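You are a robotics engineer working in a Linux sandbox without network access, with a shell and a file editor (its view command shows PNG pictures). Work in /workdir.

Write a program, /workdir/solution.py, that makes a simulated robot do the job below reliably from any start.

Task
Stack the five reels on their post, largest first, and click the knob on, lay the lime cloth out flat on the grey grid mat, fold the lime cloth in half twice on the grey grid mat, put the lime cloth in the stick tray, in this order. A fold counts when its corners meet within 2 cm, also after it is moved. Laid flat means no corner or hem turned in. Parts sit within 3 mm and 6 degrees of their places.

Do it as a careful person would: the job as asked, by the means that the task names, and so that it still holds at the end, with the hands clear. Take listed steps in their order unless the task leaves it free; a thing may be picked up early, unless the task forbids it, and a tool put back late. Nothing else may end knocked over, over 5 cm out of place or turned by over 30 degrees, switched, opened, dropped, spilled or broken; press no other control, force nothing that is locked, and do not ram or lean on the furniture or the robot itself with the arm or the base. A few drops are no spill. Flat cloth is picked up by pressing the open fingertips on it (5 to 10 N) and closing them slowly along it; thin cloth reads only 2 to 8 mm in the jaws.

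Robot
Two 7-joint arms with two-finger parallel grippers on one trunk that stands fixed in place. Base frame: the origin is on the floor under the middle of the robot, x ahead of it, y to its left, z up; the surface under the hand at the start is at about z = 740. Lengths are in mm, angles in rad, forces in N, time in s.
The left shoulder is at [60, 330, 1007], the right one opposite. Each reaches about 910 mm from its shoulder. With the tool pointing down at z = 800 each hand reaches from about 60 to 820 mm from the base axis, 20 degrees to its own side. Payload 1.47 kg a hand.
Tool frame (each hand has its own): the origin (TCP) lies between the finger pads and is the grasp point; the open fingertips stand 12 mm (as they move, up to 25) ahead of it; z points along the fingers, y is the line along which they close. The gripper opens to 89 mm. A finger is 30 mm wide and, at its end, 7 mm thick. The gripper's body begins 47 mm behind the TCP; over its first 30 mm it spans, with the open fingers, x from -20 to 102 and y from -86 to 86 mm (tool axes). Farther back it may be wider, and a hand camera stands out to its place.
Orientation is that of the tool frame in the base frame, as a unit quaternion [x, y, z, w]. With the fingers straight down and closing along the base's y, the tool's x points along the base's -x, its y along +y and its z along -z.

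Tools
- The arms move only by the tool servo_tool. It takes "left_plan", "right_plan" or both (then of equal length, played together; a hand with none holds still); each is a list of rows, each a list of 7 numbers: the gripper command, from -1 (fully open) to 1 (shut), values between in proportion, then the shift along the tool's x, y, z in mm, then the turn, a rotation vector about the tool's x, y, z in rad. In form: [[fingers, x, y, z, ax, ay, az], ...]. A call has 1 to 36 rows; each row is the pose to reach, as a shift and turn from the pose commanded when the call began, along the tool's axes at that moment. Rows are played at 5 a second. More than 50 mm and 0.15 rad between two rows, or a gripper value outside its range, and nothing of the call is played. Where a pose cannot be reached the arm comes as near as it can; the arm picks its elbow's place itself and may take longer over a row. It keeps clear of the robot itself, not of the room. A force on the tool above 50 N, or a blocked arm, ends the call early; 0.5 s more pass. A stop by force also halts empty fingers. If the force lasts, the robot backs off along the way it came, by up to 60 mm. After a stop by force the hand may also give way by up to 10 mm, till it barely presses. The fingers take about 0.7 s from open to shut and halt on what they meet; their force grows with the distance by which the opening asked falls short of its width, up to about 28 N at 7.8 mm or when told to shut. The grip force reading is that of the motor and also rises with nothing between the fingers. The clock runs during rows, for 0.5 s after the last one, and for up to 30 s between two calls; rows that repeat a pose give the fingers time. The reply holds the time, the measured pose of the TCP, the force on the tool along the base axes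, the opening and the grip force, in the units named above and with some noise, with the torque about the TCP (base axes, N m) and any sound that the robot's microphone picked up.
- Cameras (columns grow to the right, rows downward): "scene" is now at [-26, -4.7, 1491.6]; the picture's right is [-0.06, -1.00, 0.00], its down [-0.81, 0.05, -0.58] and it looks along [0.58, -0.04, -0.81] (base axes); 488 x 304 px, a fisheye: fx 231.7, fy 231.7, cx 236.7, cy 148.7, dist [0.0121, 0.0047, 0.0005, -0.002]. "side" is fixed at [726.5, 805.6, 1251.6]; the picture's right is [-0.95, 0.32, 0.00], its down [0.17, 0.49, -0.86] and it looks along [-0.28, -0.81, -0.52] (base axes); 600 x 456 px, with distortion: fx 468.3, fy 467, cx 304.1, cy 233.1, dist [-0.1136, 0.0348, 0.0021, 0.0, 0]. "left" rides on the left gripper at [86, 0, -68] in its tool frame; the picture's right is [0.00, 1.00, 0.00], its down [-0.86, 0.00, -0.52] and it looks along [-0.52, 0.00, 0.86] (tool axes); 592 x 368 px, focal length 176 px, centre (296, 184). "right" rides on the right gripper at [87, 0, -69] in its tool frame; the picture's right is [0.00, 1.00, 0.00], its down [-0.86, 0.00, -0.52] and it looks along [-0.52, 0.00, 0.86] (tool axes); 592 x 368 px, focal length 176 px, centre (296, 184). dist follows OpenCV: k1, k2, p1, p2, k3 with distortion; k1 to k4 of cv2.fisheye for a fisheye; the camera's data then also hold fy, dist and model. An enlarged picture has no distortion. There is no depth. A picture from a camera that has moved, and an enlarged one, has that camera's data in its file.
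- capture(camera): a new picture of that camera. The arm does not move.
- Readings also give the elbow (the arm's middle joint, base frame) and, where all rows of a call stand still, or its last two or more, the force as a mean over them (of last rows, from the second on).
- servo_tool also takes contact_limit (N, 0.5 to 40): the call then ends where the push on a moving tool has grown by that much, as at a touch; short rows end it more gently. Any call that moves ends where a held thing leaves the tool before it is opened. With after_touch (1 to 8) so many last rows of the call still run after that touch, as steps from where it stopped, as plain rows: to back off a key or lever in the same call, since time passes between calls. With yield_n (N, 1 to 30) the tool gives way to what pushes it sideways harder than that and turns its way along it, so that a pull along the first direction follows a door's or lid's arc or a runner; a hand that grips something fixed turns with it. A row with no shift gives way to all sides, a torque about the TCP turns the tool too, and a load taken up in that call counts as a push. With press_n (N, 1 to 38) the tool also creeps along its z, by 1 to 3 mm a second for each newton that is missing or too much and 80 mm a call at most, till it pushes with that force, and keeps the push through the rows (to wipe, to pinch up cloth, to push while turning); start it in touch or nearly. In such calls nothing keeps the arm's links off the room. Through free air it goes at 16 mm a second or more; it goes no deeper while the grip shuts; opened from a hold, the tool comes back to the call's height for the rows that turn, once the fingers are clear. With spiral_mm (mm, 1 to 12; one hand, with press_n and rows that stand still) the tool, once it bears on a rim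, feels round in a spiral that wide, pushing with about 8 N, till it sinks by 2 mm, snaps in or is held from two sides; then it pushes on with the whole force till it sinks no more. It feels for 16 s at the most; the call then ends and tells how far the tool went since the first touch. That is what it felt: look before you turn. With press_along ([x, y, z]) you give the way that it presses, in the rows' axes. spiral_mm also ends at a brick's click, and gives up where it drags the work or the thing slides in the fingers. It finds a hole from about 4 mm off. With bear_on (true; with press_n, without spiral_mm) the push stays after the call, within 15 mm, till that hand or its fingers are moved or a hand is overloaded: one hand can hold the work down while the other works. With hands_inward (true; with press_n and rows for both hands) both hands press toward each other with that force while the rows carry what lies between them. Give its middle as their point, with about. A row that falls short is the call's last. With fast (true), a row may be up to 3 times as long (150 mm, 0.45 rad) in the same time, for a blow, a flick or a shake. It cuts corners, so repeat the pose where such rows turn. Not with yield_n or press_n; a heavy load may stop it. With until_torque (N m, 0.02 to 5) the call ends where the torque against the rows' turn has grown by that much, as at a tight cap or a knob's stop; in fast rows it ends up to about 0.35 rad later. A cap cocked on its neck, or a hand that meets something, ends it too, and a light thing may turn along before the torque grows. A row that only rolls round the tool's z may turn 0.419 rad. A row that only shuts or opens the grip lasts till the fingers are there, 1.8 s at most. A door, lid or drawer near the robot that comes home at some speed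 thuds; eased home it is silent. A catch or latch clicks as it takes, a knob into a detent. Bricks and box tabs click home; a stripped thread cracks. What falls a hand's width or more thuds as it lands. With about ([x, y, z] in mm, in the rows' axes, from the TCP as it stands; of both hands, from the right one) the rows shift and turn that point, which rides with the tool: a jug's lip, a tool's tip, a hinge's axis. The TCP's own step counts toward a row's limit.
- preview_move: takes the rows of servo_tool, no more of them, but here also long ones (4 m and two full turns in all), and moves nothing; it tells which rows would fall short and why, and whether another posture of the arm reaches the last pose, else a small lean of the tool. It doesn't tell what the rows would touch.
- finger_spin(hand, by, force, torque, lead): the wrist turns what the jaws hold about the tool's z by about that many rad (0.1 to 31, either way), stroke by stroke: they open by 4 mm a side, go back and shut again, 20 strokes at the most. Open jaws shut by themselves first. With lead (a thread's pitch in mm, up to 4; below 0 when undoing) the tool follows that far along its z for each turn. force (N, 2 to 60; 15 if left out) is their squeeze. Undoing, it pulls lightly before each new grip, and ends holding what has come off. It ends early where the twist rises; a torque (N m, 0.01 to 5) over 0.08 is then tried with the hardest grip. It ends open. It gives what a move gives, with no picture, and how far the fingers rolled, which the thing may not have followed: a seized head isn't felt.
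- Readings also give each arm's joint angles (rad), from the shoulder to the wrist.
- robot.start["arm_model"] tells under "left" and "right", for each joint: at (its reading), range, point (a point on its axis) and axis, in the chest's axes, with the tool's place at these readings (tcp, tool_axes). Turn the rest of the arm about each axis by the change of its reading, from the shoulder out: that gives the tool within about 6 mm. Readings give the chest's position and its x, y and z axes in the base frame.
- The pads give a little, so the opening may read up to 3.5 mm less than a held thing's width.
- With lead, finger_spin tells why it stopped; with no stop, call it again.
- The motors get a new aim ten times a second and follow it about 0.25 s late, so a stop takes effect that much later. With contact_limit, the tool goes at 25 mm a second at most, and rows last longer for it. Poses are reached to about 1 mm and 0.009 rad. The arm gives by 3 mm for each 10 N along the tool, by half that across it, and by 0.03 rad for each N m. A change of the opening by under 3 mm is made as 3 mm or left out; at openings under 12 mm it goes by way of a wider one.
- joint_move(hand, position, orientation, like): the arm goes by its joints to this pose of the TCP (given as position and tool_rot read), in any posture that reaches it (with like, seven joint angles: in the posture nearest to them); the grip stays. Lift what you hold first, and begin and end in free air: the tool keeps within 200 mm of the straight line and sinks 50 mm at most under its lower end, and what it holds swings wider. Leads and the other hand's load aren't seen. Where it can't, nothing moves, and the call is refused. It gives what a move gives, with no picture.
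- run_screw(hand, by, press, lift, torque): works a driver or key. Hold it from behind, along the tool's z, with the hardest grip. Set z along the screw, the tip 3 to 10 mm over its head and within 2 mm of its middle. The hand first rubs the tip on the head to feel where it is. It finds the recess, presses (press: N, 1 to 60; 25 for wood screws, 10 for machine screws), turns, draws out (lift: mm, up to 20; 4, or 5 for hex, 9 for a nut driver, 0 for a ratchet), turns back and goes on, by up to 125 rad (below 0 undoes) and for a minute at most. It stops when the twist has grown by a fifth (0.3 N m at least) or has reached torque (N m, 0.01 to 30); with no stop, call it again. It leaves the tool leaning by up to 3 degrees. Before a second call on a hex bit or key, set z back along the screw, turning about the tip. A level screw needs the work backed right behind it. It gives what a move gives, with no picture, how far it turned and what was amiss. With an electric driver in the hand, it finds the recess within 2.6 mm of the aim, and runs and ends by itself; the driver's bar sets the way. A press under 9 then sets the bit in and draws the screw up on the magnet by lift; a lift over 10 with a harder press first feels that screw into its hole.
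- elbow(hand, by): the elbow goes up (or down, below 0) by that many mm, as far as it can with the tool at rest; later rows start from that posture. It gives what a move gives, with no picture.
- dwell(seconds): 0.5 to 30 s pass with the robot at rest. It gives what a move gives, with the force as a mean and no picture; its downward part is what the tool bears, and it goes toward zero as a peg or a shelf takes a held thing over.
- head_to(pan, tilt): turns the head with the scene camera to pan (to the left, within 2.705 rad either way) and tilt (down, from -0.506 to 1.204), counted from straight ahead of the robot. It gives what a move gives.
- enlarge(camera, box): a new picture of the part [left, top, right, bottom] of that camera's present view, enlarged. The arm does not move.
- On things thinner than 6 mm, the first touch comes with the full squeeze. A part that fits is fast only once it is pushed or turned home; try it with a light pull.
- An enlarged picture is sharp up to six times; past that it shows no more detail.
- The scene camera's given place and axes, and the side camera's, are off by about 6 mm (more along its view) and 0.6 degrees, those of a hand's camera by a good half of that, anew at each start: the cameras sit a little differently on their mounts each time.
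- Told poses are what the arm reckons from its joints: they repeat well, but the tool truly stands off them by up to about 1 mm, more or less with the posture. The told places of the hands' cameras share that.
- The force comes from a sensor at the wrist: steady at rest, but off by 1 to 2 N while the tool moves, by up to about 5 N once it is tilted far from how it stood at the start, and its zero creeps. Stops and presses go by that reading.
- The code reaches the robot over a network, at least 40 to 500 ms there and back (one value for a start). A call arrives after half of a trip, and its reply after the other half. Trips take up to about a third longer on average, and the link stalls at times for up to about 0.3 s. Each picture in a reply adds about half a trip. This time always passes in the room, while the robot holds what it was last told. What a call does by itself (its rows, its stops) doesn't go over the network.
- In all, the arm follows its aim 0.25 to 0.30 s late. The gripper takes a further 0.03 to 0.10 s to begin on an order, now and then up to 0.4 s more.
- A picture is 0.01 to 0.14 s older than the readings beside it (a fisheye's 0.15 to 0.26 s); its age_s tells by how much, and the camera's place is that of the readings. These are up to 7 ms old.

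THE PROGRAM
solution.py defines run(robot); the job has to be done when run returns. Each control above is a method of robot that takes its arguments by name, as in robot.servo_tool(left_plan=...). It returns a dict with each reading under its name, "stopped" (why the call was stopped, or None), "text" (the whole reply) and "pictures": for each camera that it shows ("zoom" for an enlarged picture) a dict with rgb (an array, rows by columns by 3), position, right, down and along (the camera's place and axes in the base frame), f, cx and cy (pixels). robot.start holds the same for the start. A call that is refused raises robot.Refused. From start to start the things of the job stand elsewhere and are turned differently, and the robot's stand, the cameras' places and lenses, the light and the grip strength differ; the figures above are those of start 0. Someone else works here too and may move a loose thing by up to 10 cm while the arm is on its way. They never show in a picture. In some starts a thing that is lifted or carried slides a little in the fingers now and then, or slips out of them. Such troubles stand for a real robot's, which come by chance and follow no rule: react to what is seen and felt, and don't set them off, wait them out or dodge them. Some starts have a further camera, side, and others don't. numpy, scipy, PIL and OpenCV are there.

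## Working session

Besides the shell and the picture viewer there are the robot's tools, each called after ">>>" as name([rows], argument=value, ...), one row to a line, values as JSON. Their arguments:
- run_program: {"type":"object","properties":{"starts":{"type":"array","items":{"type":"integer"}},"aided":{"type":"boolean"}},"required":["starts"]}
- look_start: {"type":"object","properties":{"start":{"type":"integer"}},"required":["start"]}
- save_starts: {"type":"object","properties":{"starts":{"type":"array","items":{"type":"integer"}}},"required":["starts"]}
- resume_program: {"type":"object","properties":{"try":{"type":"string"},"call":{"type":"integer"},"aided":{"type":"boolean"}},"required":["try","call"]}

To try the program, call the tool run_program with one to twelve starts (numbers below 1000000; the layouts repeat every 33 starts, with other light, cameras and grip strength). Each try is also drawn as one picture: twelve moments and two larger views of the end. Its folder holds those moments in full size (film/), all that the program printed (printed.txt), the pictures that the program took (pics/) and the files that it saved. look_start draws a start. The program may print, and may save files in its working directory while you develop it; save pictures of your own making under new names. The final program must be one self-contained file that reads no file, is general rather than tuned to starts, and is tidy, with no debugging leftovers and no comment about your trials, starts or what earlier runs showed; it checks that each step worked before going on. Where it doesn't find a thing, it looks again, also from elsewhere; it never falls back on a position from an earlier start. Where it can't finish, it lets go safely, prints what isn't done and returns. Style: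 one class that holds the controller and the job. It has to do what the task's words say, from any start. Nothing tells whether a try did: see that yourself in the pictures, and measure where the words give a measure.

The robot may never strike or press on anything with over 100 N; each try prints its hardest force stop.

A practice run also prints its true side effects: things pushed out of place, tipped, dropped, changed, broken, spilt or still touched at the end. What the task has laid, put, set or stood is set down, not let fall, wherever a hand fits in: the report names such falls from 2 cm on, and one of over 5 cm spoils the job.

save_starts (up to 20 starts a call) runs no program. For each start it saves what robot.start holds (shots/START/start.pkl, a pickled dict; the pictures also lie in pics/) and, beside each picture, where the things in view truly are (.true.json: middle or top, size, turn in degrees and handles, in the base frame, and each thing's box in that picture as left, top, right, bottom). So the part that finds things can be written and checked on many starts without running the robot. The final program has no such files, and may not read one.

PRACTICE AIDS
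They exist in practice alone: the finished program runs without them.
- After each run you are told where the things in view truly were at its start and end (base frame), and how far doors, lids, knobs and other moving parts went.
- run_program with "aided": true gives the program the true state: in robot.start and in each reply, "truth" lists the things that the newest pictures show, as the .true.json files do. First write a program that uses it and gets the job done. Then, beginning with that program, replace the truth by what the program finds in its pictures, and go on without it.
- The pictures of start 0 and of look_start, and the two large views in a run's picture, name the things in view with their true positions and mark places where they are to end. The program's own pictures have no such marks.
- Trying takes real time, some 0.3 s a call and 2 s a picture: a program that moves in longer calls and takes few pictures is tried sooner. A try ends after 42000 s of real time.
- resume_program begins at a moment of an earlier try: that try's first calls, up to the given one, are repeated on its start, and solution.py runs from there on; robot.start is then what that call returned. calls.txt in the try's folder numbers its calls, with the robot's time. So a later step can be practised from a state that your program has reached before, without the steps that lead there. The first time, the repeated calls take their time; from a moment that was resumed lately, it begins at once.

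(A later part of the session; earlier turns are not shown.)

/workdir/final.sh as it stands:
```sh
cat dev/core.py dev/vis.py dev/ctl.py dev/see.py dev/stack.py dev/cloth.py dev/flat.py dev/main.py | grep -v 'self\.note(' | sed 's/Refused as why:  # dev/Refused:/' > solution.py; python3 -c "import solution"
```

>>> run_program(starts=[203,211,236,244,286,282,296,210,228,225,212,262], aided=true)

```text
start 203: the program ran to its end; ended at 450 s after 274 calls; force stops 0; side effects: none; picture: runs/099_start203/film.png
truly, at the start (base frame, mm): ribbon post middle [408.0, 219.0, 794.0], turned 77.0 degrees; purple satin reel middle [378.0, -79.0, 748.0], turned 126.0 degrees; orange satin reel middle [379.0, 120.0, 748.0], turned 167.0 degrees; red satin reel middle [580.0, -288.0, 748.0], turned 105.0 degrees; teal satin reel middle [470.0, 330.0, 748.0], turned 160.0 degrees; pink satin reel middle [663.0, -311.0, 748.0], turned -3.0 degrees; post knob middle [464.0, -327.0, 750.0], turned -172.0 degrees; lime cloth middle [646.0, -68.0, 742.0], its own corners [[439.0, 11.0, 743.0], [563.0, -264.0, 741.0], [842.0, -146.0, 742.0], [719.0, 130.0, 745.0]], 100% lying open; grey grid mat top [635.0, -55.0, 742.0], turned 90.0 degrees; stick tray top [662.0, 279.0, 744.0], turned -95.0 degrees; stick tray middle [662.0, 279.0, 752.0], turned -95.0 degrees
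truly, at the end (base frame, mm): ribbon post middle [408.0, 219.0, 794.0], turned 77.0 degrees; purple satin reel middle [408.0, 219.0, 764.0], turned -155.0 degrees; orange satin reel middle [408.0, 219.0, 780.0], turned 170.0 degrees; red satin reel middle [408.0, 219.0, 796.0], turned 160.0 degrees; teal satin reel middle [409.0, 219.0, 812.0], turned -171.0 degrees; pink satin reel middle [408.0, 218.0, 828.0], turned 54.0 degrees; post knob middle [408.0, 219.0, 847.0], turned -109.0 degrees; lime cloth middle [654.0, 275.0, 747.0], its own corners [[736.0, 203.0, 747.0], [729.0, 210.0, 745.0], [729.0, 207.0, 746.0], [723.0, 202.0, 746.0]], 27% lying open; grey grid mat top [635.0, -55.0, 742.0], turned 90.0 degrees; stick tray top [662.0, 279.0, 744.0], turned -95.0 degrees; brown shipping carton right bottom flap middle [412.0, 785.0, 745.0], turned to -0.0 degrees (shut 90.0, open 0.0); red tape gun middle [466.0, 594.0, 769.0], turned 10.0 degrees; brown shipping carton back bottom flap middle [408.0, 820.0, 752.0], turned to 0.0 degrees (shut 90.0, open 0.0)
truly, parts that move: brown shipping carton right bottom flap turns from 90 (shut) to 0 (open) degrees: -0 at the start, -0 to -0 on the way, -0 at the end; brown shipping carton back bottom flap turns from 90 (shut) to 0 (open) degrees: 0 at the start, 0 to 0 on the way, 0 at the end; brown shipping carton right top flap turns from 90 (shut) to 0 (open) degrees: -0 at the start, -0 to -0 on the way, -0 at the end
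REFUSED right [382. 125. 918.]
p14 None 858.2 f1; p27 snap 857.0 f2; lay at call 199
cloth 299 [304 300 302 302] yaw 23 [ 11 -14] open 1.00 top 745 gap 433 
cloth 298 [304 298 301 302] yaw 1 [-15  18] open 1.00 top 745 gap 431 
hem -1.2; F1 [[82, 185], [78, 181], [87, -118], [87, -120]]
pack 151 [162 143 155 153] yaw -2 [ 14 -51] open 0.26 top 772 gap 14 [[4, -13], [-7, -10], [1, -4]]
stowed 151 [157 145 152 150] yaw 2 [-8 -2] open 0.27 top 765 gap 13 [[7, -7], [-6, -8], [0, -3]]

start 211: the program ran to its end; ended at 449 s after 266 calls; force stops 0; side effects: none; picture: runs/099_start211/film.png
truly, at the start (base frame, mm): ribbon post middle [399.0, -134.0, 794.0], turned -28.0 degrees; purple satin reel middle [419.0, -249.0, 748.0], turned -174.0 degrees; orange satin reel middle [417.0, 132.0, 748.0], turned -85.0 degrees; red satin reel middle [515.0, -453.0, 748.0], turned 55.0 degrees; teal satin reel middle [464.0, 47.0, 748.0], turned -145.0 degrees; pink satin reel middle [789.0, -433.0, 748.0], turned -119.0 degrees; post knob middle [406.0, -320.0, 750.0], turned -99.0 degrees; lime cloth middle [667.0, -174.0, 742.0], its own corners [[491.0, -39.0, 743.0], [532.0, -339.0, 743.0], [833.0, -303.0, 743.0], [792.0, -4.0, 745.0]], 100% lying open; grey grid mat top [685.0, -155.0, 742.0], turned 90.0 degrees; stick tray top [713.0, 173.0, 744.0], turned -92.0 degrees; stick tray middle [713.0, 173.0, 752.0], turned -92.0 degrees
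truly, at the end (base frame, mm): ribbon post middle [400.0, -133.0, 794.0], turned -29.0 degrees; purple satin reel middle [400.0, -134.0, 764.0], turned 160.0 degrees; orange satin reel middle [400.0, -134.0, 780.0], turned -87.0 degrees; red satin reel middle [400.0, -134.0, 796.0], turned 120.0 degrees; teal satin reel middle [400.0, -134.0, 812.0], turned -133.0 degrees; pink satin reel middle [400.0, -134.0, 828.0], turned -53.0 degrees; post knob middle [400.0, -133.0, 847.0], turned -73.0 degrees; lime cloth middle [705.0, 174.0, 748.0], its own corners [[785.0, 110.0, 748.0], [783.0, 109.0, 745.0], [785.0, 105.0, 746.0], [775.0, 113.0, 747.0]], 27% lying open; grey grid mat top [685.0, -155.0, 742.0], turned 90.0 degrees; stick tray top [713.0, 173.0, 744.0], turned -92.0 degrees; brown shipping carton back bottom flap middle [458.0, 720.0, 752.0], turned to 0.0 degrees (shut 90.0, open 0.0); brown shipping carton right bottom flap middle [462.0, 685.0, 745.0], turned to -0.0 degrees (shut 90.0, open 0.0)
truly, parts that move: brown shipping carton back bottom flap turns from 90 (shut) to 0 (open) degrees: 0 at the start, 0 to 0 on the way, 0 at the end; brown shipping carton right bottom flap turns from 90 (shut) to 0 (open) degrees: -0 at the start, -0 to -0 on the way, -0 at the end; brown shipping carton right top flap turns from 90 (shut) to 0 (open) degrees: -0 at the start, -0 to -0 on the way, -0 at the end
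kno l-62/30 r61 0.56 held 0.57 [-1.5  1.2  0. ] rod 0.70 [-0.5 -0.2] gap 6.1
p14 None 858.1 f1; p27 snap 857.1 f0; lay at call 191
cloth 299 [303 301 303 303] yaw 7 [-18 -19] open 1.00 top 745 gap 432 
cloth 299 [305 301 302 303] yaw 1 [-15  18] open 1.00 top 745 gap 432 
hem -0.5; F1 [[-7, 184], [-12, 179], [-1, -119], [0, -123]]
pack 153 [165 149 154 152] yaw 0 [-78 -51] open 0.27 top 770 gap 10 [[3, -7], [-6, -2], [0, -5]]
stowed 151 [144 155 148 152] yaw 6 [-11  -2] open 0.27 top 763 gap 13 [[2, 1], [-8, 4], [2, -4]]

start 236: the program ran to its end; ended at 433 s after 261 calls; force stops 0; side effects: none; picture: runs/099_start236/film.png
truly, at the start (base frame, mm): ribbon post middle [408.0, 219.0, 794.0], turned 77.0 degrees; purple satin reel middle [378.0, -79.0, 748.0], turned 126.0 degrees; orange satin reel middle [379.0, 120.0, 748.0], turned 167.0 degrees; red satin reel middle [580.0, -288.0, 748.0], turned 105.0 degrees; teal satin reel middle [470.0, 330.0, 748.0], turned 160.0 degrees; pink satin reel middle [663.0, -311.0, 748.0], turned -3.0 degrees; post knob middle [464.0, -327.0, 750.0], turned -172.0 degrees; lime cloth middle [646.0, -68.0, 742.0], its own corners [[439.0, 11.0, 743.0], [563.0, -264.0, 741.0], [842.0, -146.0, 742.0], [719.0, 130.0, 745.0]], 100% lying open; grey grid mat top [635.0, -55.0, 742.0], turned 90.0 degrees; stick tray top [662.0, 279.0, 744.0], turned -95.0 degrees; stick tray middle [662.0, 279.0, 752.0], turned -95.0 degrees; red tape gun middle [466.0, 594.0, 769.0], turned 10.0 degrees
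truly, at the end (base frame, mm): ribbon post middle [408.0, 219.0, 794.0], turned 77.0 degrees; purple satin reel middle [407.0, 218.0, 764.0], turned -158.0 degrees; orange satin reel middle [408.0, 218.0, 780.0], turned 170.0 degrees; red satin reel middle [408.0, 218.0, 796.0], turned 158.0 degrees; teal satin reel middle [408.0, 219.0, 812.0], turned -171.0 degrees; pink satin reel middle [408.0, 219.0, 828.0], turned 55.0 degrees; post knob middle [408.0, 219.0, 847.0], turned -108.0 degrees; lime cloth middle [650.0, 280.0, 748.0], its own corners [[722.0, 202.0, 748.0], [719.0, 207.0, 745.0], [721.0, 204.0, 746.0], [710.0, 202.0, 747.0]], 27% lying open; grey grid mat top [635.0, -55.0, 742.0], turned 90.0 degrees; stick tray top [662.0, 279.0, 744.0], turned -95.0 degrees; brown shipping carton right bottom flap middle [412.0, 785.0, 745.0], turned to -0.0 degrees (shut 90.0, open 0.0); red tape gun middle [466.0, 594.0, 769.0], turned 10.0 degrees; brown shipping carton back bottom flap middle [408.0, 820.0, 752.0], turned to 0.0 degrees (shut 90.0, open 0.0)
truly, parts that move: brown shipping carton right bottom flap turns from 90 (shut) to 0 (open) degrees: -0 at the start, -0 to -0 on the way, -0 at the end; brown shipping carton back bottom flap turns from 90 (shut) to 0 (open) degrees: 0 at the start, 0 to 0 on the way, 0 at the end; brown shipping carton right top flap turns from 90 (shut) to 0 (open) degrees: -0 at the start, -0 to -0 on the way, -0 at the end
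p14 snap 857.8 f1; lay at call 186
cloth 299 [305 300 302 302] yaw 23 [ 10 -14] open 1.00 top 745 gap 433 
cloth 299 [304 301 303 303] yaw 1 [-15  17] open 1.00 top 745 gap 432 
hem 1.9; F1 [[80, 184], [76, 180], [87, -119], [89, -122]]
pack 152 [164 146 153 154] yaw -1 [ 11 -52] open 0.27 top 772 gap 11 [[0, -11], [-8, -7], [2, -3]]
stowed 150 [149 147 148 150] yaw -2 [-12   1] open 0.27 top 771 gap 12 [[3, -5], [-9, -5], [2, -3]]

start 244: the program ran to its end; ended at 426 s after 264 calls; force stops 0; side effects: none; picture: runs/099_start244/film.png
truly, at the start (base frame, mm): ribbon post middle [399.0, -134.0, 794.0], turned -28.0 degrees; purple satin reel middle [419.0, -249.0, 748.0], turned -174.0 degrees; orange satin reel middle [417.0, 132.0, 748.0], turned -85.0 degrees; red satin reel middle [515.0, -453.0, 748.0], turned 55.0 degrees; teal satin reel middle [464.0, 47.0, 748.0], turned -145.0 degrees; pink satin reel middle [789.0, -433.0, 748.0], turned -119.0 degrees; post knob middle [406.0, -320.0, 750.0], turned -99.0 degrees; lime cloth middle [667.0, -174.0, 742.0], its own corners [[491.0, -39.0, 743.0], [532.0, -339.0, 743.0], [833.0, -303.0, 743.0], [792.0, -4.0, 745.0]], 100% lying open; grey grid mat top [685.0, -155.0, 742.0], turned 90.0 degrees; stick tray top [713.0, 173.0, 744.0], turned -92.0 degrees; stick tray middle [713.0, 173.0, 752.0], turned -92.0 degrees
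truly, at the end (base frame, mm): ribbon post middle [399.0, -133.0, 794.0], turned -27.0 degrees; purple satin reel middle [399.0, -134.0, 764.0], turned 159.0 degrees; orange satin reel middle [398.0, -134.0, 780.0], turned -85.0 degrees; red satin reel middle [399.0, -134.0, 796.0], turned 122.0 degrees; teal satin reel middle [399.0, -133.0, 812.0], turned -133.0 degrees; pink satin reel middle [398.0, -133.0, 828.0], turned -47.0 degrees; post knob middle [399.0, -133.0, 847.0], turned -75.0 degrees; lime cloth middle [699.0, 172.0, 747.0], its own corners [[779.0, 99.0, 747.0], [772.0, 105.0, 745.0], [772.0, 103.0, 746.0], [765.0, 98.0, 746.0]], 27% lying open; grey grid mat top [685.0, -155.0, 742.0], turned 90.0 degrees; stick tray top [713.0, 173.0, 744.0], turned -92.0 degrees; brown shipping carton back bottom flap middle [458.0, 720.0, 752.0], turned to 0.0 degrees (shut 90.0, open 0.0); brown shipping carton right bottom flap middle [462.0, 685.0, 745.0], turned to -0.0 degrees (shut 90.0, open 0.0)
truly, parts that move: brown shipping carton back bottom flap turns from 90 (shut) to 0 (open) degrees: 0 at the start, 0 to 0 on the way, 0 at the end; brown shipping carton right bottom flap turns from 90 (shut) to 0 (open) degrees: -0 at the start, -0 to -0 on the way, -0 at the end; brown shipping carton right top flap turns from 90 (shut) to 0 (open) degrees: -0 at the start, -0 to -0 on the way, -0 at the end
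p14 snap 857.4 f0; lay at call 189
cloth 300 [304 302 303 303] yaw 7 [-18 -18] open 1.00 top 745 gap 432 
cloth 299 [304 302 302 303] yaw 0 [-16  17] open 1.00 top 745 gap 432 
hem 0.5; F1 [[-6, 185], [-11, 181], [-2, -118], [0, -121]]
pack 153 [163 144 155 154] yaw -2 [-74 -53] open 0.27 top 770 gap 14 [[3, -13], [-9, -11], [1, -4]]
stowed 152 [158 148 153 151] yaw 1 [-16   0] open 0.27 top 767 gap 14 [[7, -6], [-7, -7], [0, -2]]

start 286: the program ran to its end; ended at 522 s after 268 calls; force stops 0; side effects: none; picture: runs/099_start286/film.png
truly, at the start (base frame, mm): ribbon post middle [395.0, -245.0, 794.0], turned 93.0 degrees; purple satin reel middle [550.0, -498.0, 748.0], turned -56.0 degrees; orange satin reel middle [385.0, -111.0, 748.0], turned -160.0 degrees; red satin reel middle [405.0, -333.0, 748.0], turned -122.0 degrees; teal satin reel middle [381.0, 47.0, 748.0], turned -11.0 degrees; pink satin reel middle [481.0, -330.0, 748.0], turned -99.0 degrees; post knob middle [720.0, -520.0, 750.0], turned 20.0 degrees; lime cloth middle [691.0, -236.0, 742.0], its own corners [[540.0, -74.0, 743.0], [530.0, -376.0, 743.0], [833.0, -391.0, 743.0], [843.0, -89.0, 745.0]], 100% lying open; grey grid mat top [685.0, -255.0, 742.0], turned 90.0 degrees; stick tray top [773.0, 78.0, 744.0], turned -95.0 degrees; stick tray middle [773.0, 78.0, 752.0], turned -95.0 degrees
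truly, at the end (base frame, mm): ribbon post middle [395.0, -244.0, 794.0], turned 93.0 degrees; purple satin reel middle [395.0, -244.0, 764.0], turned 17.0 degrees; orange satin reel middle [395.0, -243.0, 780.0], turned -165.0 degrees; red satin reel middle [395.0, -243.0, 796.0], turned -173.0 degrees; teal satin reel middle [395.0, -243.0, 812.0], turned -6.0 degrees; pink satin reel middle [396.0, -243.0, 828.0], turned -60.0 degrees; post knob middle [395.0, -244.0, 847.0], turned 93.0 degrees; lime cloth middle [764.0, 75.0, 747.0], its own corners [[848.0, 6.0, 748.0], [837.0, 9.0, 745.0], [838.0, 6.0, 746.0], [836.0, 4.0, 746.0]], 27% lying open; grey grid mat top [685.0, -255.0, 742.0], turned 90.0 degrees; stick tray top [773.0, 78.0, 744.0], turned -95.0 degrees; brown shipping carton back bottom flap middle [458.0, 620.0, 752.0], turned to 0.0 degrees (shut 90.0, open 0.0); brown shipping carton right bottom flap middle [462.0, 585.0, 745.0], turned to -0.0 degrees (shut 90.0, open 0.0); brown shipping carton front bottom flap middle [458.0, 790.0, 742.0], turned to 0.0 degrees (shut 90.0, open 0.0)
truly, parts that move: brown shipping carton back bottom flap turns from 90 (shut) to 0 (open) degrees: 0 at the start, 0 to 0 on the way, 0 at the end; brown shipping carton right bottom flap turns from 90 (shut) to 0 (open) degrees: -0 at the start, -0 to -0 on the way, -0 at the end; brown shipping carton front bottom flap turns from 90 (shut) to 0 (open) degrees: 0 at the start, 0 to 0 on the way, 0 at the end; brown shipping carton left bottom flap turns from 90 (shut) to 0 (open) degrees: 0 at the start, 0 to 0 on the way, 0 at the end; brown shipping carton right top flap turns from 90 (shut) to 0 (open) degrees: -0 at the start, -0 to -0 on the way,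 -0 at the end
p14 None 858.7 f2; p27 snap 857.5 f2; lay at call 193
cloth 299 [303 301 303 301] yaw -3 [ 5 18] open 1.00 top 745 gap 432 
cloth 298 [304 302 301 302] yaw -0 [-14  19] open 1.00 top 745 gap 433 
hem 0.5; F1 [[-25, 188], [-29, 180], [-25, -115], [-25, -120]]
pack 151 [161 147 153 153] yaw -5 [-103  -54] open 0.27 top 772 gap 10 [[1, -9], [-4, -8], [0, -4]]
stowed 152 [155 147 161 151] yaw 3 [-10  -3] open 0.27 top 765 gap 12 [[11, -3], [-1, -5], [1, -3]]

start 282: the program ran to its end; ended at 462 s after 283 calls; force stops 0; side effects: none; picture: runs/099_start282/film.png
truly, at the start (base frame, mm): ribbon post middle [445.0, -254.0, 794.0], turned -83.0 degrees; purple satin reel middle [573.0, -583.0, 748.0], turned -124.0 degrees; orange satin reel middle [359.0, -9.0, 748.0], turned 3.0 degrees; red satin reel middle [705.0, -574.0, 748.0], turned -8.0 degrees; teal satin reel middle [565.0, 113.0, 748.0], turned 121.0 degrees; pink satin reel middle [472.0, -477.0, 748.0], turned -93.0 degrees; post knob middle [585.0, -464.0, 750.0], turned -1.0 degrees; lime cloth middle [689.0, -234.0, 742.0], its own corners [[512.0, -100.0, 743.0], [555.0, -399.0, 743.0], [856.0, -363.0, 743.0], [813.0, -64.0, 745.0]], 100% lying open; grey grid mat top [685.0, -255.0, 742.0], turned 90.0 degrees; stick tray top [735.0, 70.0, 744.0], turned -90.0 degrees; stick tray middle [735.0, 70.0, 752.0], turned -90.0 degrees; red tape gun middle [516.0, 394.0, 769.0], turned 10.0 degrees
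truly, at the end (base frame, mm): ribbon post middle [445.0, -254.0, 794.0], turned -83.0 degrees; purple satin reel middle [445.0, -255.0, 764.0], turned -47.0 degrees; orange satin reel middle [446.0, -254.0, 780.0], turned 54.0 degrees; red satin reel middle [446.0, -254.0, 796.0], turned 43.0 degrees; teal satin reel middle [446.0, -254.0, 812.0], turned 88.0 degrees; pink satin reel middle [446.0, -254.0, 828.0], turned 18.0 degrees; post knob middle [445.0, -254.0, 847.0], turned 55.0 degrees; lime cloth middle [718.0, 64.0, 747.0], its own corners [[797.0, -10.0, 748.0], [792.0, -2.0, 745.0], [792.0, -4.0, 746.0], [788.0, -9.0, 746.0]], 27% lying open; grey grid mat top [685.0, -255.0, 742.0], turned 90.0 degrees; stick tray top [735.0, 70.0, 744.0], turned -90.0 degrees; brown shipping carton back bottom flap middle [458.0, 620.0, 752.0], turned to 0.0 degrees (shut 90.0, open 0.0); brown shipping carton right bottom flap middle [462.0, 585.0, 745.0], turned to -0.0 degrees (shut 90.0, open 0.0); brown shipping carton front bottom flap middle [458.0, 790.0, 742.0], turned to 0.0 degrees (shut 90.0, open 0.0)
truly, parts that move: brown shipping carton back bottom flap turns from 90 (shut) to 0 (open) degrees: 0 at the start, 0 to 0 on the way, 0 at the end; brown shipping carton right bottom flap turns from 90 (shut) to 0 (open) degrees: -0 at the start, -0 to -0 on the way, -0 at the end; brown shipping carton front bottom flap turns from 90 (shut) to 0 (open) degrees: 0 at the start, 0 to 0 on the way, 0 at the end; brown shipping carton left bottom flap turns from 90 (shut) to 0 (open) degrees: 0 at the start, 0 to 0 on the way, 0 at the end; brown shipping carton right top flap turns from 90 (shut) to 0 (open) degrees: -0 at the start, -0 to -0 on the way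, -0 at the end
ora l-48/30 r168 0.86 ora r341/30 r229 0.86 held 0.87 [-0.1 -1.3  1.2] rod 0.66 [-0.2 -0.2] gap 1.4
p14 None 857.9 f2; p27 snap 857.0 f0; lay at call 208
cloth 299 [304 301 304 303] yaw 7 [ 3 21] open 1.00 top 745 gap 433 
cloth 298 [304 300 301 302] yaw 0 [-15  19] open 1.00 top 745 gap 432 
hem 2.0; F1 [[-6, 188], [-10, 181], [-1, -115], [-2, -119]]
pack 151 [160 147 152 154] yaw -3 [-78 -53] open 0.26 top 774 gap 15 [[-5, -14], [-8, -12], [0, -4]]
stowed 151 [155 149 154 150] yaw 1 [-20  -5] open 0.27 top 765 gap 10 [[5, -8], [-4, -7], [0, -2]]

start 296: the program ran to its end; ended at 489 s after 266 calls; force stops 0; side effects: none; picture: runs/099_start296/film.png
truly, at the start (base frame, mm): ribbon post middle [347.0, -137.0, 794.0], turned 130.0 degrees; purple satin reel middle [556.0, -634.0, 748.0], turned 52.0 degrees; orange satin reel middle [523.0, 72.0, 748.0], turned 170.0 degrees; red satin reel middle [402.0, -248.0, 748.0], turned -164.0 degrees; teal satin reel middle [391.0, -22.0, 748.0], turned 168.0 degrees; pink satin reel middle [353.0, -329.0, 748.0], turned -104.0 degrees; post knob middle [417.0, -426.0, 750.0], turned -173.0 degrees; lime cloth middle [610.0, -283.0, 742.0], its own corners [[415.0, -177.0, 741.0], [502.0, -467.0, 741.0], [794.0, -386.0, 743.0], [708.0, -97.0, 745.0]], 100% lying open; grey grid mat top [635.0, -255.0, 742.0], turned 90.0 degrees; stick tray top [742.0, 65.0, 744.0], turned -90.0 degrees; stick tray middle [742.0, 65.0, 752.0], turned -90.0 degrees; red tape gun middle [466.0, 394.0, 769.0], turned 10.0 degrees; shipping label middle [702.0, 375.0, 815.0], turned -90.0 degrees
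truly, at the end (base frame, mm): ribbon post middle [348.0, -136.0, 794.0], turned 130.0 degrees; purple satin reel middle [348.0, -136.0, 764.0], turned 159.0 degrees; orange satin reel middle [348.0, -137.0, 780.0], turned -157.0 degrees; red satin reel middle [348.0, -137.0, 796.0], turned 167.0 degrees; teal satin reel middle [348.0, -136.0, 812.0], turned 157.0 degrees; pink satin reel middle [348.0, -136.0, 828.0], turned -97.0 degrees; post knob middle [348.0, -136.0, 847.0], turned -169.0 degrees; lime cloth middle [724.0, 68.0, 747.0], its own corners [[792.0, -9.0, 748.0], [796.0, -5.0, 745.0], [796.0, -9.0, 746.0], [779.0, -8.0, 747.0]], 28% lying open; grey grid mat top [635.0, -255.0, 742.0], turned 90.0 degrees; stick tray top [742.0, 65.0, 744.0], turned -90.0 degrees; brown shipping carton back bottom flap middle [408.0, 620.0, 752.0], turned to 0.0 degrees (shut 90.0, open 0.0); brown shipping carton right bottom flap middle [412.0, 585.0, 745.0], turned to -0.0 degrees (shut 90.0, open 0.0); brown shipping carton front bottom flap middle [408.0, 790.0, 742.0], turned to 0.0 degrees (shut 90.0, open 0.0); brown shipping carton left bottom flap middle [412.0, 825.0, 749.0], turned to 0.0 degrees (shut 90.0, open 0.0); brown shipping carton back wall middle [502.0, 620.0, 752.0], turned to 178.0 degrees (shut 90.0, open 0.0)
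truly, parts that move: brown shipping carton back bottom flap turns from 90 (shut) to 0 (open) degrees: 0 at the start, 0 to 0 on the way, 0 at the end; brown shipping carton right bottom flap turns from 90 (shut) to 0 (open) degrees: -0 at the start, -0 to -0 on the way, -0 at the end; brown shipping carton front bottom flap turns from 90 (shut) to 0 (open) degrees: 0 at the start, 0 to 0 on the way, 0 at the end; brown shipping carton left bottom flap turns from 90 (shut) to 0 (open) degrees: 0 at the start, 0 to 0 on the way, 0 at the end; brown shipping carton back wall turns from 90 (shut) to 0 (open) degrees: 178 at the start, 178 to 178 on the way, 178 at the end; brown shipping carton right wall turns from 90 (shut) to 0 (open) degrees: 2 at the start, 2 to 2 on the way, 2 at the end
p14 None 858.0 f1; p27 snap 857.0 f1; lay at call 191
cloth 298 [301 297 301 301] yaw 16 [-25 -29] open 1.00 top 745 gap 433 
cloth 298 [302 301 301 302] yaw 0 [-16  18] open 1.00 top 745 gap 433 
hem -1.0; F1 [[-28, 184], [-32, 180], [-24, -119], [-23, -122]]
pack 152 [164 145 153 153] yaw -0 [-102  -50] open 0.27 top 771 gap 10 [[2, -7], [-7, -4], [1, -4]]
stowed 152 [147 158 144 150] yaw -1 [-19   1] open 0.28 top 766 gap 17 [[-4, -4], [-17, -3], [0, -4]]

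start 210: the program ran to its end; ended at 571 s after 291 calls; force stops 0; side effects: none; picture: runs/099_start210/film.png
truly, at the start (base frame, mm): ribbon post middle [369.0, 263.0, 794.0], turned -114.0 degrees; purple satin reel middle [910.0, -261.0, 748.0], turned 47.0 degrees; orange satin reel middle [368.0, 33.0, 748.0], turned 105.0 degrees; red satin reel middle [574.0, -346.0, 748.0], turned 5.0 degrees; teal satin reel middle [465.0, 340.0, 748.0], turned 55.0 degrees; pink satin reel middle [588.0, -447.0, 748.0], turned -36.0 degrees; post knob middle [501.0, -345.0, 750.0], turned 178.0 degrees; lime cloth middle [661.0, -49.0, 742.0], its own corners [[448.0, 12.0, 743.0], [596.0, -252.0, 742.0], [862.0, -110.0, 741.0], [716.0, 154.0, 745.0]], 100% lying open; grey grid mat top [635.0, -55.0, 742.0], turned 90.0 degrees; stick tray top [674.0, 273.0, 744.0], turned -92.0 degrees; stick tray middle [674.0, 273.0, 752.0], turned -92.0 degrees
truly, at the end (base frame, mm): ribbon post middle [370.0, 262.0, 794.0], turned -114.0 degrees; purple satin reel middle [370.0, 262.0, 764.0], turned 109.0 degrees; orange satin reel middle [370.0, 262.0, 780.0], turned 116.0 degrees; red satin reel middle [370.0, 262.0, 796.0], turned 108.0 degrees; teal satin reel middle [370.0, 262.0, 812.0], turned 43.0 degrees; pink satin reel middle [370.0, 262.0, 828.0], turned 39.0 degrees; post knob middle [370.0, 262.0, 847.0], turned -85.0 degrees; lime cloth middle [659.0, 276.0, 747.0], its own corners [[727.0, 201.0, 748.0], [731.0, 203.0, 745.0], [732.0, 202.0, 746.0], [720.0, 205.0, 747.0]], 28% lying open; grey grid mat top [635.0, -55.0, 742.0], turned 90.0 degrees; stick tray top [674.0, 273.0, 744.0], turned -92.0 degrees; brown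 shipping carton right bottom flap middle [412.0, 785.0, 745.0], turned to -0.0 degrees (shut 90.0, open 0.0); red tape gun middle [466.0, 594.0, 769.0], turned 10.0 degrees; brown shipping carton back bottom flap middle [408.0, 820.0, 752.0], turned to 0.0 degrees (shut 90.0, open 0.0)
truly, parts that move: brown shipping carton right bottom flap turns from 90 (shut) to 0 (open) degrees: -0 at the start, -0 to -0 on the way, -0 at the end; brown shipping carton back bottom flap turns from 90 (shut) to 0 (open) degrees: 0 at the start, 0 to 0 on the way, 0 at the end; brown shipping carton right top flap turns from 90 (shut) to 0 (open) degrees: -0 at the start, -0 to -0 on the way, -0 at the end
red r-1/30 r44 0.87 red r-2/30 r45 0.01 red r322/30 r20 0.88 held 0.88 [0.2 1.1 1.2] rod 0.66 [ 0.  -0.8] gap 1.4
p14 None 858.5 f1; p27 snap 857.3 f1; lay at call 214
cloth 299 [306 302 302 303] yaw 29 [26  6] open 1.00 top 745 gap 432 
cloth 299 [305 301 302 302] yaw -0 [-16  19] open 1.00 top 745 gap 430 
hem -1.0; F1 [[84, 184], [80, 179], [85, -119], [86, -122]]
pack 152 [166 146 153 152] yaw -1 [ 12 -49] open 0.27 top 769 gap 9 [[2, -8], [-3, -2], [0, -3]]
stowed 150 [150 155 147 136] yaw -1 [-18  -2] open 0.28 top 767 gap 12 [[-4, -2], [-11, 2], [1, -1]]

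start 228: the program ran to its end; ended at 454 s after 277 calls; force stops 0; side effects: none; picture: runs/099_start228/film.png
truly, at the start (base frame, mm): ribbon post middle [320.0, 111.0, 794.0], turned -67.0 degrees; purple satin reel middle [639.0, -431.0, 748.0], turned -9.0 degrees; orange satin reel middle [483.0, 193.0, 748.0], turned 28.0 degrees; red satin reel middle [316.0, -353.0, 748.0], turned 159.0 degrees; teal satin reel middle [500.0, 93.0, 748.0], turned 161.0 degrees; pink satin reel middle [910.0, -239.0, 748.0], turned -4.0 degrees; post knob middle [376.0, -368.0, 750.0], turned 103.0 degrees; lime cloth middle [630.0, -120.0, 742.0], its own corners [[445.0, 2.0, 743.0], [507.0, -294.0, 743.0], [805.0, -237.0, 743.0], [743.0, 58.0, 745.0]], 100% lying open; grey grid mat top [635.0, -155.0, 742.0], turned 90.0 degrees; stick tray top [679.0, 189.0, 744.0], turned -83.0 degrees
truly, at the end (base frame, mm): ribbon post middle [320.0, 111.0, 794.0], turned -67.0 degrees; purple satin reel middle [321.0, 111.0, 764.0], turned 58.0 degrees; orange satin reel middle [321.0, 111.0, 780.0], turned 36.0 degrees; red satin reel middle [321.0, 111.0, 796.0], turned -148.0 degrees; teal satin reel middle [321.0, 111.0, 812.0], turned 179.0 degrees; pink satin reel middle [321.0, 111.0, 828.0], turned 49.0 degrees; post knob middle [320.0, 111.0, 847.0], turned 159.0 degrees; lime cloth middle [668.0, 185.0, 747.0], its own corners [[758.0, 124.0, 747.0], [751.0, 131.0, 745.0], [752.0, 128.0, 746.0], [744.0, 122.0, 746.0]], 27% lying open; grey grid mat top [635.0, -155.0, 742.0], turned 90.0 degrees; stick tray top [679.0, 189.0, 744.0], turned -83.0 degrees; brown shipping carton back bottom flap middle [408.0, 720.0, 752.0],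 turned to 0.0 degrees (shut 90.0, open 0.0); brown shipping carton right bottom flap middle [412.0, 685.0, 745.0], turned to -0.0 degrees (shut 90.0, open 0.0); red tape gun middle [466.0, 494.0, 769.0], turned 10.0 degrees; brown shipping carton back wall middle [502.0, 720.0, 752.0], turned to 178.0 degrees (shut 90.0, open 0.0)
truly, parts that move: brown shipping carton back bottom flap turns from 90 (shut) to 0 (open) degrees: 0 at the start, 0 to 0 on the way, 0 at the end; brown shipping carton right bottom flap turns from 90 (shut) to 0 (open) degrees: -0 at the start, -0 to -0 on the way, -0 at the end; brown shipping carton back wall turns from 90 (shut) to 0 (open) degrees: 178 at the start, 178 to 178 on the way, 178 at the end; brown shipping carton right top flap turns from 90 (shut) to 0 (open) degrees: -0 at the start, -0 to -0 on the way, -0 at the end; brown shipping carton back top flap turns from 90 (shut) to 0 (open) degrees: 0 at the start, 0 to 0 on the way, 0 at the end
kno l-66/30 r60 0.57 held 0.54 [-0.2 -0.5  0. ] rod 0.69 [ 0.  -0.2] gap 6.9
p14 None 858.4 f0; p27 snap 857.0 f1; lay at call 202
cloth 300 [305 301 304 303] yaw 11 [-7 36] open 1.00 top 745 gap 432 
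cloth 299 [304 302 302 303] yaw 0 [-15  20] open 1.00 top 745 gap 431 
hem -1.0; F1 [[38, 186], [32, 181], [45, -117], [45, -120]]
pack 153 [164 143 154 154] yaw -3 [-30 -52] open 0.27 top 769 gap 18 [[0, -15], [-13, -13], [0, -3]]
stowed 151 [156 146 152 151] yaw 9 [-12  -2] open 0.27 top 766 gap 14 [[7, -7], [-7, -9], [1, -3]]

start 225: the program ran to its end; ended at 440 s after 297 calls; force stops 0; side effects: none; picture: runs/099_start225/film.png
truly, at the start (base frame, mm): ribbon post middle [396.0, -38.0, 794.0], turned -177.0 degrees; purple satin reel middle [541.0, -501.0, 748.0], turned 142.0 degrees; orange satin reel middle [464.0, 53.0, 748.0], turned 159.0 degrees; red satin reel middle [727.0, -457.0, 748.0], turned -161.0 degrees; teal satin reel middle [432.0, 162.0, 748.0], turned 38.0 degrees; pink satin reel middle [394.0, -276.0, 748.0], turned -139.0 degrees; post knob middle [580.0, -425.0, 750.0], turned 94.0 degrees; lime cloth middle [622.0, -207.0, 754.0], its own corners [[525.0, -123.0, 743.0], [541.0, -335.0, 743.0], [730.0, -275.0, 743.0], [668.0, -84.0, 743.0]], 45% lying open; grey grid mat top [635.0, -205.0, 742.0], turned 90.0 degrees; stick tray top [657.0, 69.0, 745.0], turned 162.0 degrees; stick tray middle [657.0, 69.0, 753.0], turned 162.0 degrees
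truly, at the end (base frame, mm): ribbon post middle [398.0, -37.0, 794.0], turned -177.0 degrees; purple satin reel middle [398.0, -36.0, 764.0], turned -136.0 degrees; orange satin reel middle [399.0, -36.0, 780.0], turned 146.0 degrees; red satin reel middle [398.0, -36.0, 796.0], turned -112.0 degrees; teal satin reel middle [399.0, -37.0, 812.0], turned 25.0 degrees; pink satin reel middle [398.0, -37.0, 828.0], turned -120.0 degrees; post knob middle [398.0, -37.0, 847.0], turned 154.0 degrees; lime cloth middle [646.0, 72.0, 749.0], its own corners [[698.0, -18.0, 750.0], [696.0, -13.0, 746.0], [696.0, -16.0, 748.0], [687.0, -18.0, 748.0]], 27% lying open; grey grid mat top [635.0, -205.0, 742.0], turned 90.0 degrees; stick tray top [657.0, 69.0, 745.0], turned 162.0 degrees; brown shipping carton back bottom flap middle [408.0, 670.0, 752.0], turned to 0.0 degrees (shut 90.0, open 0.0); brown shipping carton right bottom flap middle [412.0, 635.0, 745.0], turned to -0.0 degrees (shut 90.0, open 0.0); brown shipping carton back wall middle [502.0, 670.0, 752.0], turned to 178.0 degrees (shut 90.0, open 0.0); brown shipping carton front bottom flap middle [408.0, 840.0, 742.0], turned to 0.0 degrees (shut 90.0, open 0.0)
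truly, parts that move: brown shipping carton back bottom flap turns from 90 (shut) to 0 (open) degrees: 0 at the start, 0 to 0 on the way, 0 at the end; brown shipping carton right bottom flap turns from 90 (shut) to 0 (open) degrees: -0 at the start, -0 to -0 on the way, -0 at the end; brown shipping carton back wall turns from 90 (shut) to 0 (open) degrees: 178 at the start, 178 to 178 on the way, 178 at the end; brown shipping carton front bottom flap turns from 90 (shut) to 0 (open) degrees: 0 at the start, 0 to 0 on the way, 0 at the end; brown shipping carton left bottom flap turns from 90 (shut) to 0 (open) degrees: 0 at the start, 0 to 0 on the way, 0 at the end; brown shipping carton right wall turns from 90 (shut) to 0 (open) degrees: 2 at the start, 2 to 2 on the way, 2 at the end
pin l-61/30 r112 0.69 pin l-69/30 r124 0.67 held 0.75 [-0.7  0.6  2.4] rod 0.72 [-0.2 -0.5] gap 2.4
p14 snap 857.7 f0; lay at call 206
c194 c273 cloth 294 [303 296 299 300] yaw 2 [-11 -29] open 1.00 top 747 gap 422 
hem -0.3; F1 [[-32, 138], [-33, 136], [-22, -160], [-20, -163]]
pack 152 [164 145 152 152] yaw 0 [-97 -93] open 0.26 top 771 gap 9 [[2, -5], [-7, -6], [2, -3]]
stowed 150 [154 144 153 149] yaw -17 [-14   6] open 0.27 top 767 gap 11 [[2, -5], [-9, -5], [0, -3]]

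start 212: the program ran to its end; ended at 454 s after 284 calls; force stops 0; side effects: none; picture: runs/099_start212/film.png
truly, at the start (base frame, mm): ribbon post middle [432.0, -61.0, 794.0], turned 46.0 degrees; purple satin reel middle [720.0, -356.0, 748.0], turned 94.0 degrees; orange satin reel middle [491.0, 296.0, 748.0], turned 160.0 degrees; red satin reel middle [445.0, -195.0, 748.0], turned 22.0 degrees; teal satin reel middle [407.0, 168.0, 748.0], turned -23.0 degrees; pink satin reel middle [396.0, -300.0, 748.0], turned -150.0 degrees; post knob middle [638.0, -350.0, 750.0], turned -24.0 degrees; lime cloth middle [672.0, -57.0, 754.0], its own corners [[574.0, 27.0, 743.0], [590.0, -185.0, 743.0], [780.0, -125.0, 743.0], [717.0, 66.0, 743.0]], 45% lying open; grey grid mat top [685.0, -55.0, 742.0], turned 90.0 degrees; stick tray top [715.0, 250.0, 745.0], turned -80.0 degrees; stick tray middle [715.0, 250.0, 753.0], turned -80.0 degrees
truly, at the end (base frame, mm): ribbon post middle [432.0, -60.0, 794.0], turned 46.0 degrees; purple satin reel middle [431.0, -60.0, 764.0], turned 133.0 degrees; orange satin reel middle [431.0, -60.0, 780.0], turned 139.0 degrees; red satin reel middle [431.0, -60.0, 796.0], turned 30.0 degrees; teal satin reel middle [432.0, -60.0, 812.0], turned -42.0 degrees; pink satin reel middle [432.0, -60.0, 828.0], turned -121.0 degrees; post knob middle [432.0, -60.0, 847.0], turned 14.0 degrees; lime cloth middle [703.0, 251.0, 749.0], its own corners [[791.0, 202.0, 749.0], [788.0, 196.0, 746.0], [791.0, 194.0, 747.0], [783.0, 198.0, 748.0]], 27% lying open; grey grid mat top [685.0, -55.0, 742.0], turned 90.0 degrees; stick tray top [715.0, 250.0, 745.0], turned -80.0 degrees; brown shipping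 carton right bottom flap middle [462.0, 785.0, 745.0], turned to -0.0 degrees (shut 90.0, open 0.0); brown shipping carton back bottom flap middle [458.0, 820.0, 752.0], turned to 0.0 degrees (shut 90.0, open 0.0)
truly, parts that move: brown shipping carton right bottom flap turns from 90 (shut) to 0 (open) degrees: -0 at the start, -0 to -0 on the way, -0 at the end; brown shipping carton back bottom flap turns from 90 (shut) to 0 (open) degrees: 0 at the start, 0 to 0 on the way, 0 at the end; brown shipping carton right top flap turns from 90 (shut) to 0 (open) degrees: -0 at the start, -0 to -0 on the way, -0 at the end
p14 None 858.4 f1; p27 snap 857.2 f0; lay at call 193
c195 c272 cloth 294 [301 296 299 300] yaw 2 [-11  11] open 1.00 top 748 gap 423 
hem 1.0; F1 [[53, 161], [54, 159], [62, -137], [64, -142]]
pack 151 [164 144 154 149] yaw 0 [-12 -71] open 0.27 top 773 gap 6 [[4, -3], [-2, -4], [1, -5]]
stowed 151 [151 155 158 148] yaw 14 [-15   0] open 0.27 top 768 gap 9 [[3, 6], [-5, 2], [3, -2]]

start 262: the program ran to its end; ended at 489 s after 265 calls; force stops 0; side effects: none; picture: runs/099_start262/film.png
truly, at the start (base frame, mm): ribbon post middle [545.0, 182.0, 794.0], turned 145.0 degrees; purple satin reel middle [739.0, -493.0, 748.0], turned 63.0 degrees; orange satin reel middle [403.0, 109.0, 748.0], turned -113.0 degrees; red satin reel middle [575.0, -569.0, 748.0], turned -120.0 degrees; teal satin reel middle [537.0, 75.0, 748.0], turned -162.0 degrees; pink satin reel middle [432.0, -204.0, 748.0], turned -16.0 degrees; post knob middle [442.0, -432.0, 750.0], turned 39.0 degrees; lime cloth middle [716.0, -242.0, 742.0], its own corners [[541.0, -105.0, 743.0], [579.0, -405.0, 741.0], [881.0, -373.0, 743.0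], [843.0, -73.0, 745.0]], 100% lying open; grey grid mat top [685.0, -205.0, 742.0], turned 90.0 degrees; stick tray top [775.0, 133.0, 744.0], turned -86.0 degrees; stick tray middle [775.0, 133.0, 752.0], turned -86.0 degrees; red tape gun middle [516.0, 444.0, 769.0], turned 10.0 degrees
truly, at the end (base frame, mm): ribbon post middle [546.0, 182.0, 794.0], turned 145.0 degrees; purple satin reel middle [547.0, 183.0, 764.0], turned 123.0 degrees; orange satin reel middle [547.0, 183.0, 780.0], turned -117.0 degrees; red satin reel middle [547.0, 183.0, 796.0], turned -51.0 degrees; teal satin reel middle [546.0, 183.0, 812.0], turned -157.0 degrees; pink satin reel middle [546.0, 183.0, 828.0], turned 21.0 degrees; post knob middle [546.0, 182.0, 847.0], turned 167.0 degrees; lime cloth middle [764.0, 128.0, 747.0], its own corners [[854.0, 68.0, 748.0], [845.0, 72.0, 745.0], [846.0, 70.0, 746.0], [841.0, 65.0, 746.0]], 27% lying open; grey grid mat top [685.0, -205.0, 742.0], turned 90.0 degrees; stick tray top [775.0, 133.0, 744.0], turned -86.0 degrees; brown shipping carton back bottom flap middle [458.0, 670.0, 752.0], turned to 0.0 degrees (shut 90.0, open 0.0); brown shipping carton right bottom flap middle [462.0, 635.0, 745.0], turned to -0.0 degrees (shut 90.0, open 0.0)
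truly, parts that move: brown shipping carton back bottom flap turns from 90 (shut) to 0 (open) degrees: 0 at the start, 0 to 0 on the way, 0 at the end; brown shipping carton right bottom flap turns from 90 (shut) to 0 (open) degrees: -0 at the start, -0 to -0 on the way, -0 at the end; brown shipping carton right top flap turns from 90 (shut) to 0 (open) degrees: -0 at the start, -0 to -0 on the way, -0 at the end
p14 None 858.9 f1; p27 snap 857.7 f0; lay at call 190
cloth 299 [304 300 303 303] yaw 6 [ 30 -37] open 1.00 top 745 gap 433 
cloth 298 [303 300 301 302] yaw 0 [-15  19] open 1.00 top 745 gap 433 
hem 0.5; F1 [[-26, 186], [-31, 181], [-23, -117], [-23, -120]]
pack 152 [164 149 155 154] yaw -3 [-97 -51] open 0.27 top 763 gap 12 [[-1, -12], [-7, -9], [-1, -3]]
stowed 150 [157 146 153 149] yaw 9 [-13  -4] open 0.27 top 764 gap 13 [[9, -4], [-4, -7], [1, -2]]
```

```bash
cd /workdir; sh final.sh && cp solution.py dev/final_100.py && wc solution.py && (python3 -m pyflakes solution.py 2>/dev/null || true); grep -nE 'note\(|pickle|open\(|truth|#' solution.py | head -20; awk 'length>135' solution.py | wc -l; python3 - <<'E'
import ast,re
src=open('/workdir/solution.py').read(); t=ast.parse(src)
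names=[n.name for n in ast.walk(t) if isinstance(n,ast.FunctionDef)]+[x.id for n in t.body if isinstance(n,ast.Assign) for g in n.targets for x in ast.walk(g) if isinstance(x,ast.Name)]
print([n for n in names if len(re.findall(r'\b%s\b'%n,src))<2])
E
ls runs | grep -oE 'start[0-9]+' | sort -u | sed 's/start//' | sort -n | tail -5
```

```text
 1222  7930 66039 solution.py
452:    # ---- arms
610:    # ---- cameras
748:    # ---- reels and knob
959:    # ---- cloth
1152:    # ---- the job
1
['__init__']
262
263
282
286
296
```

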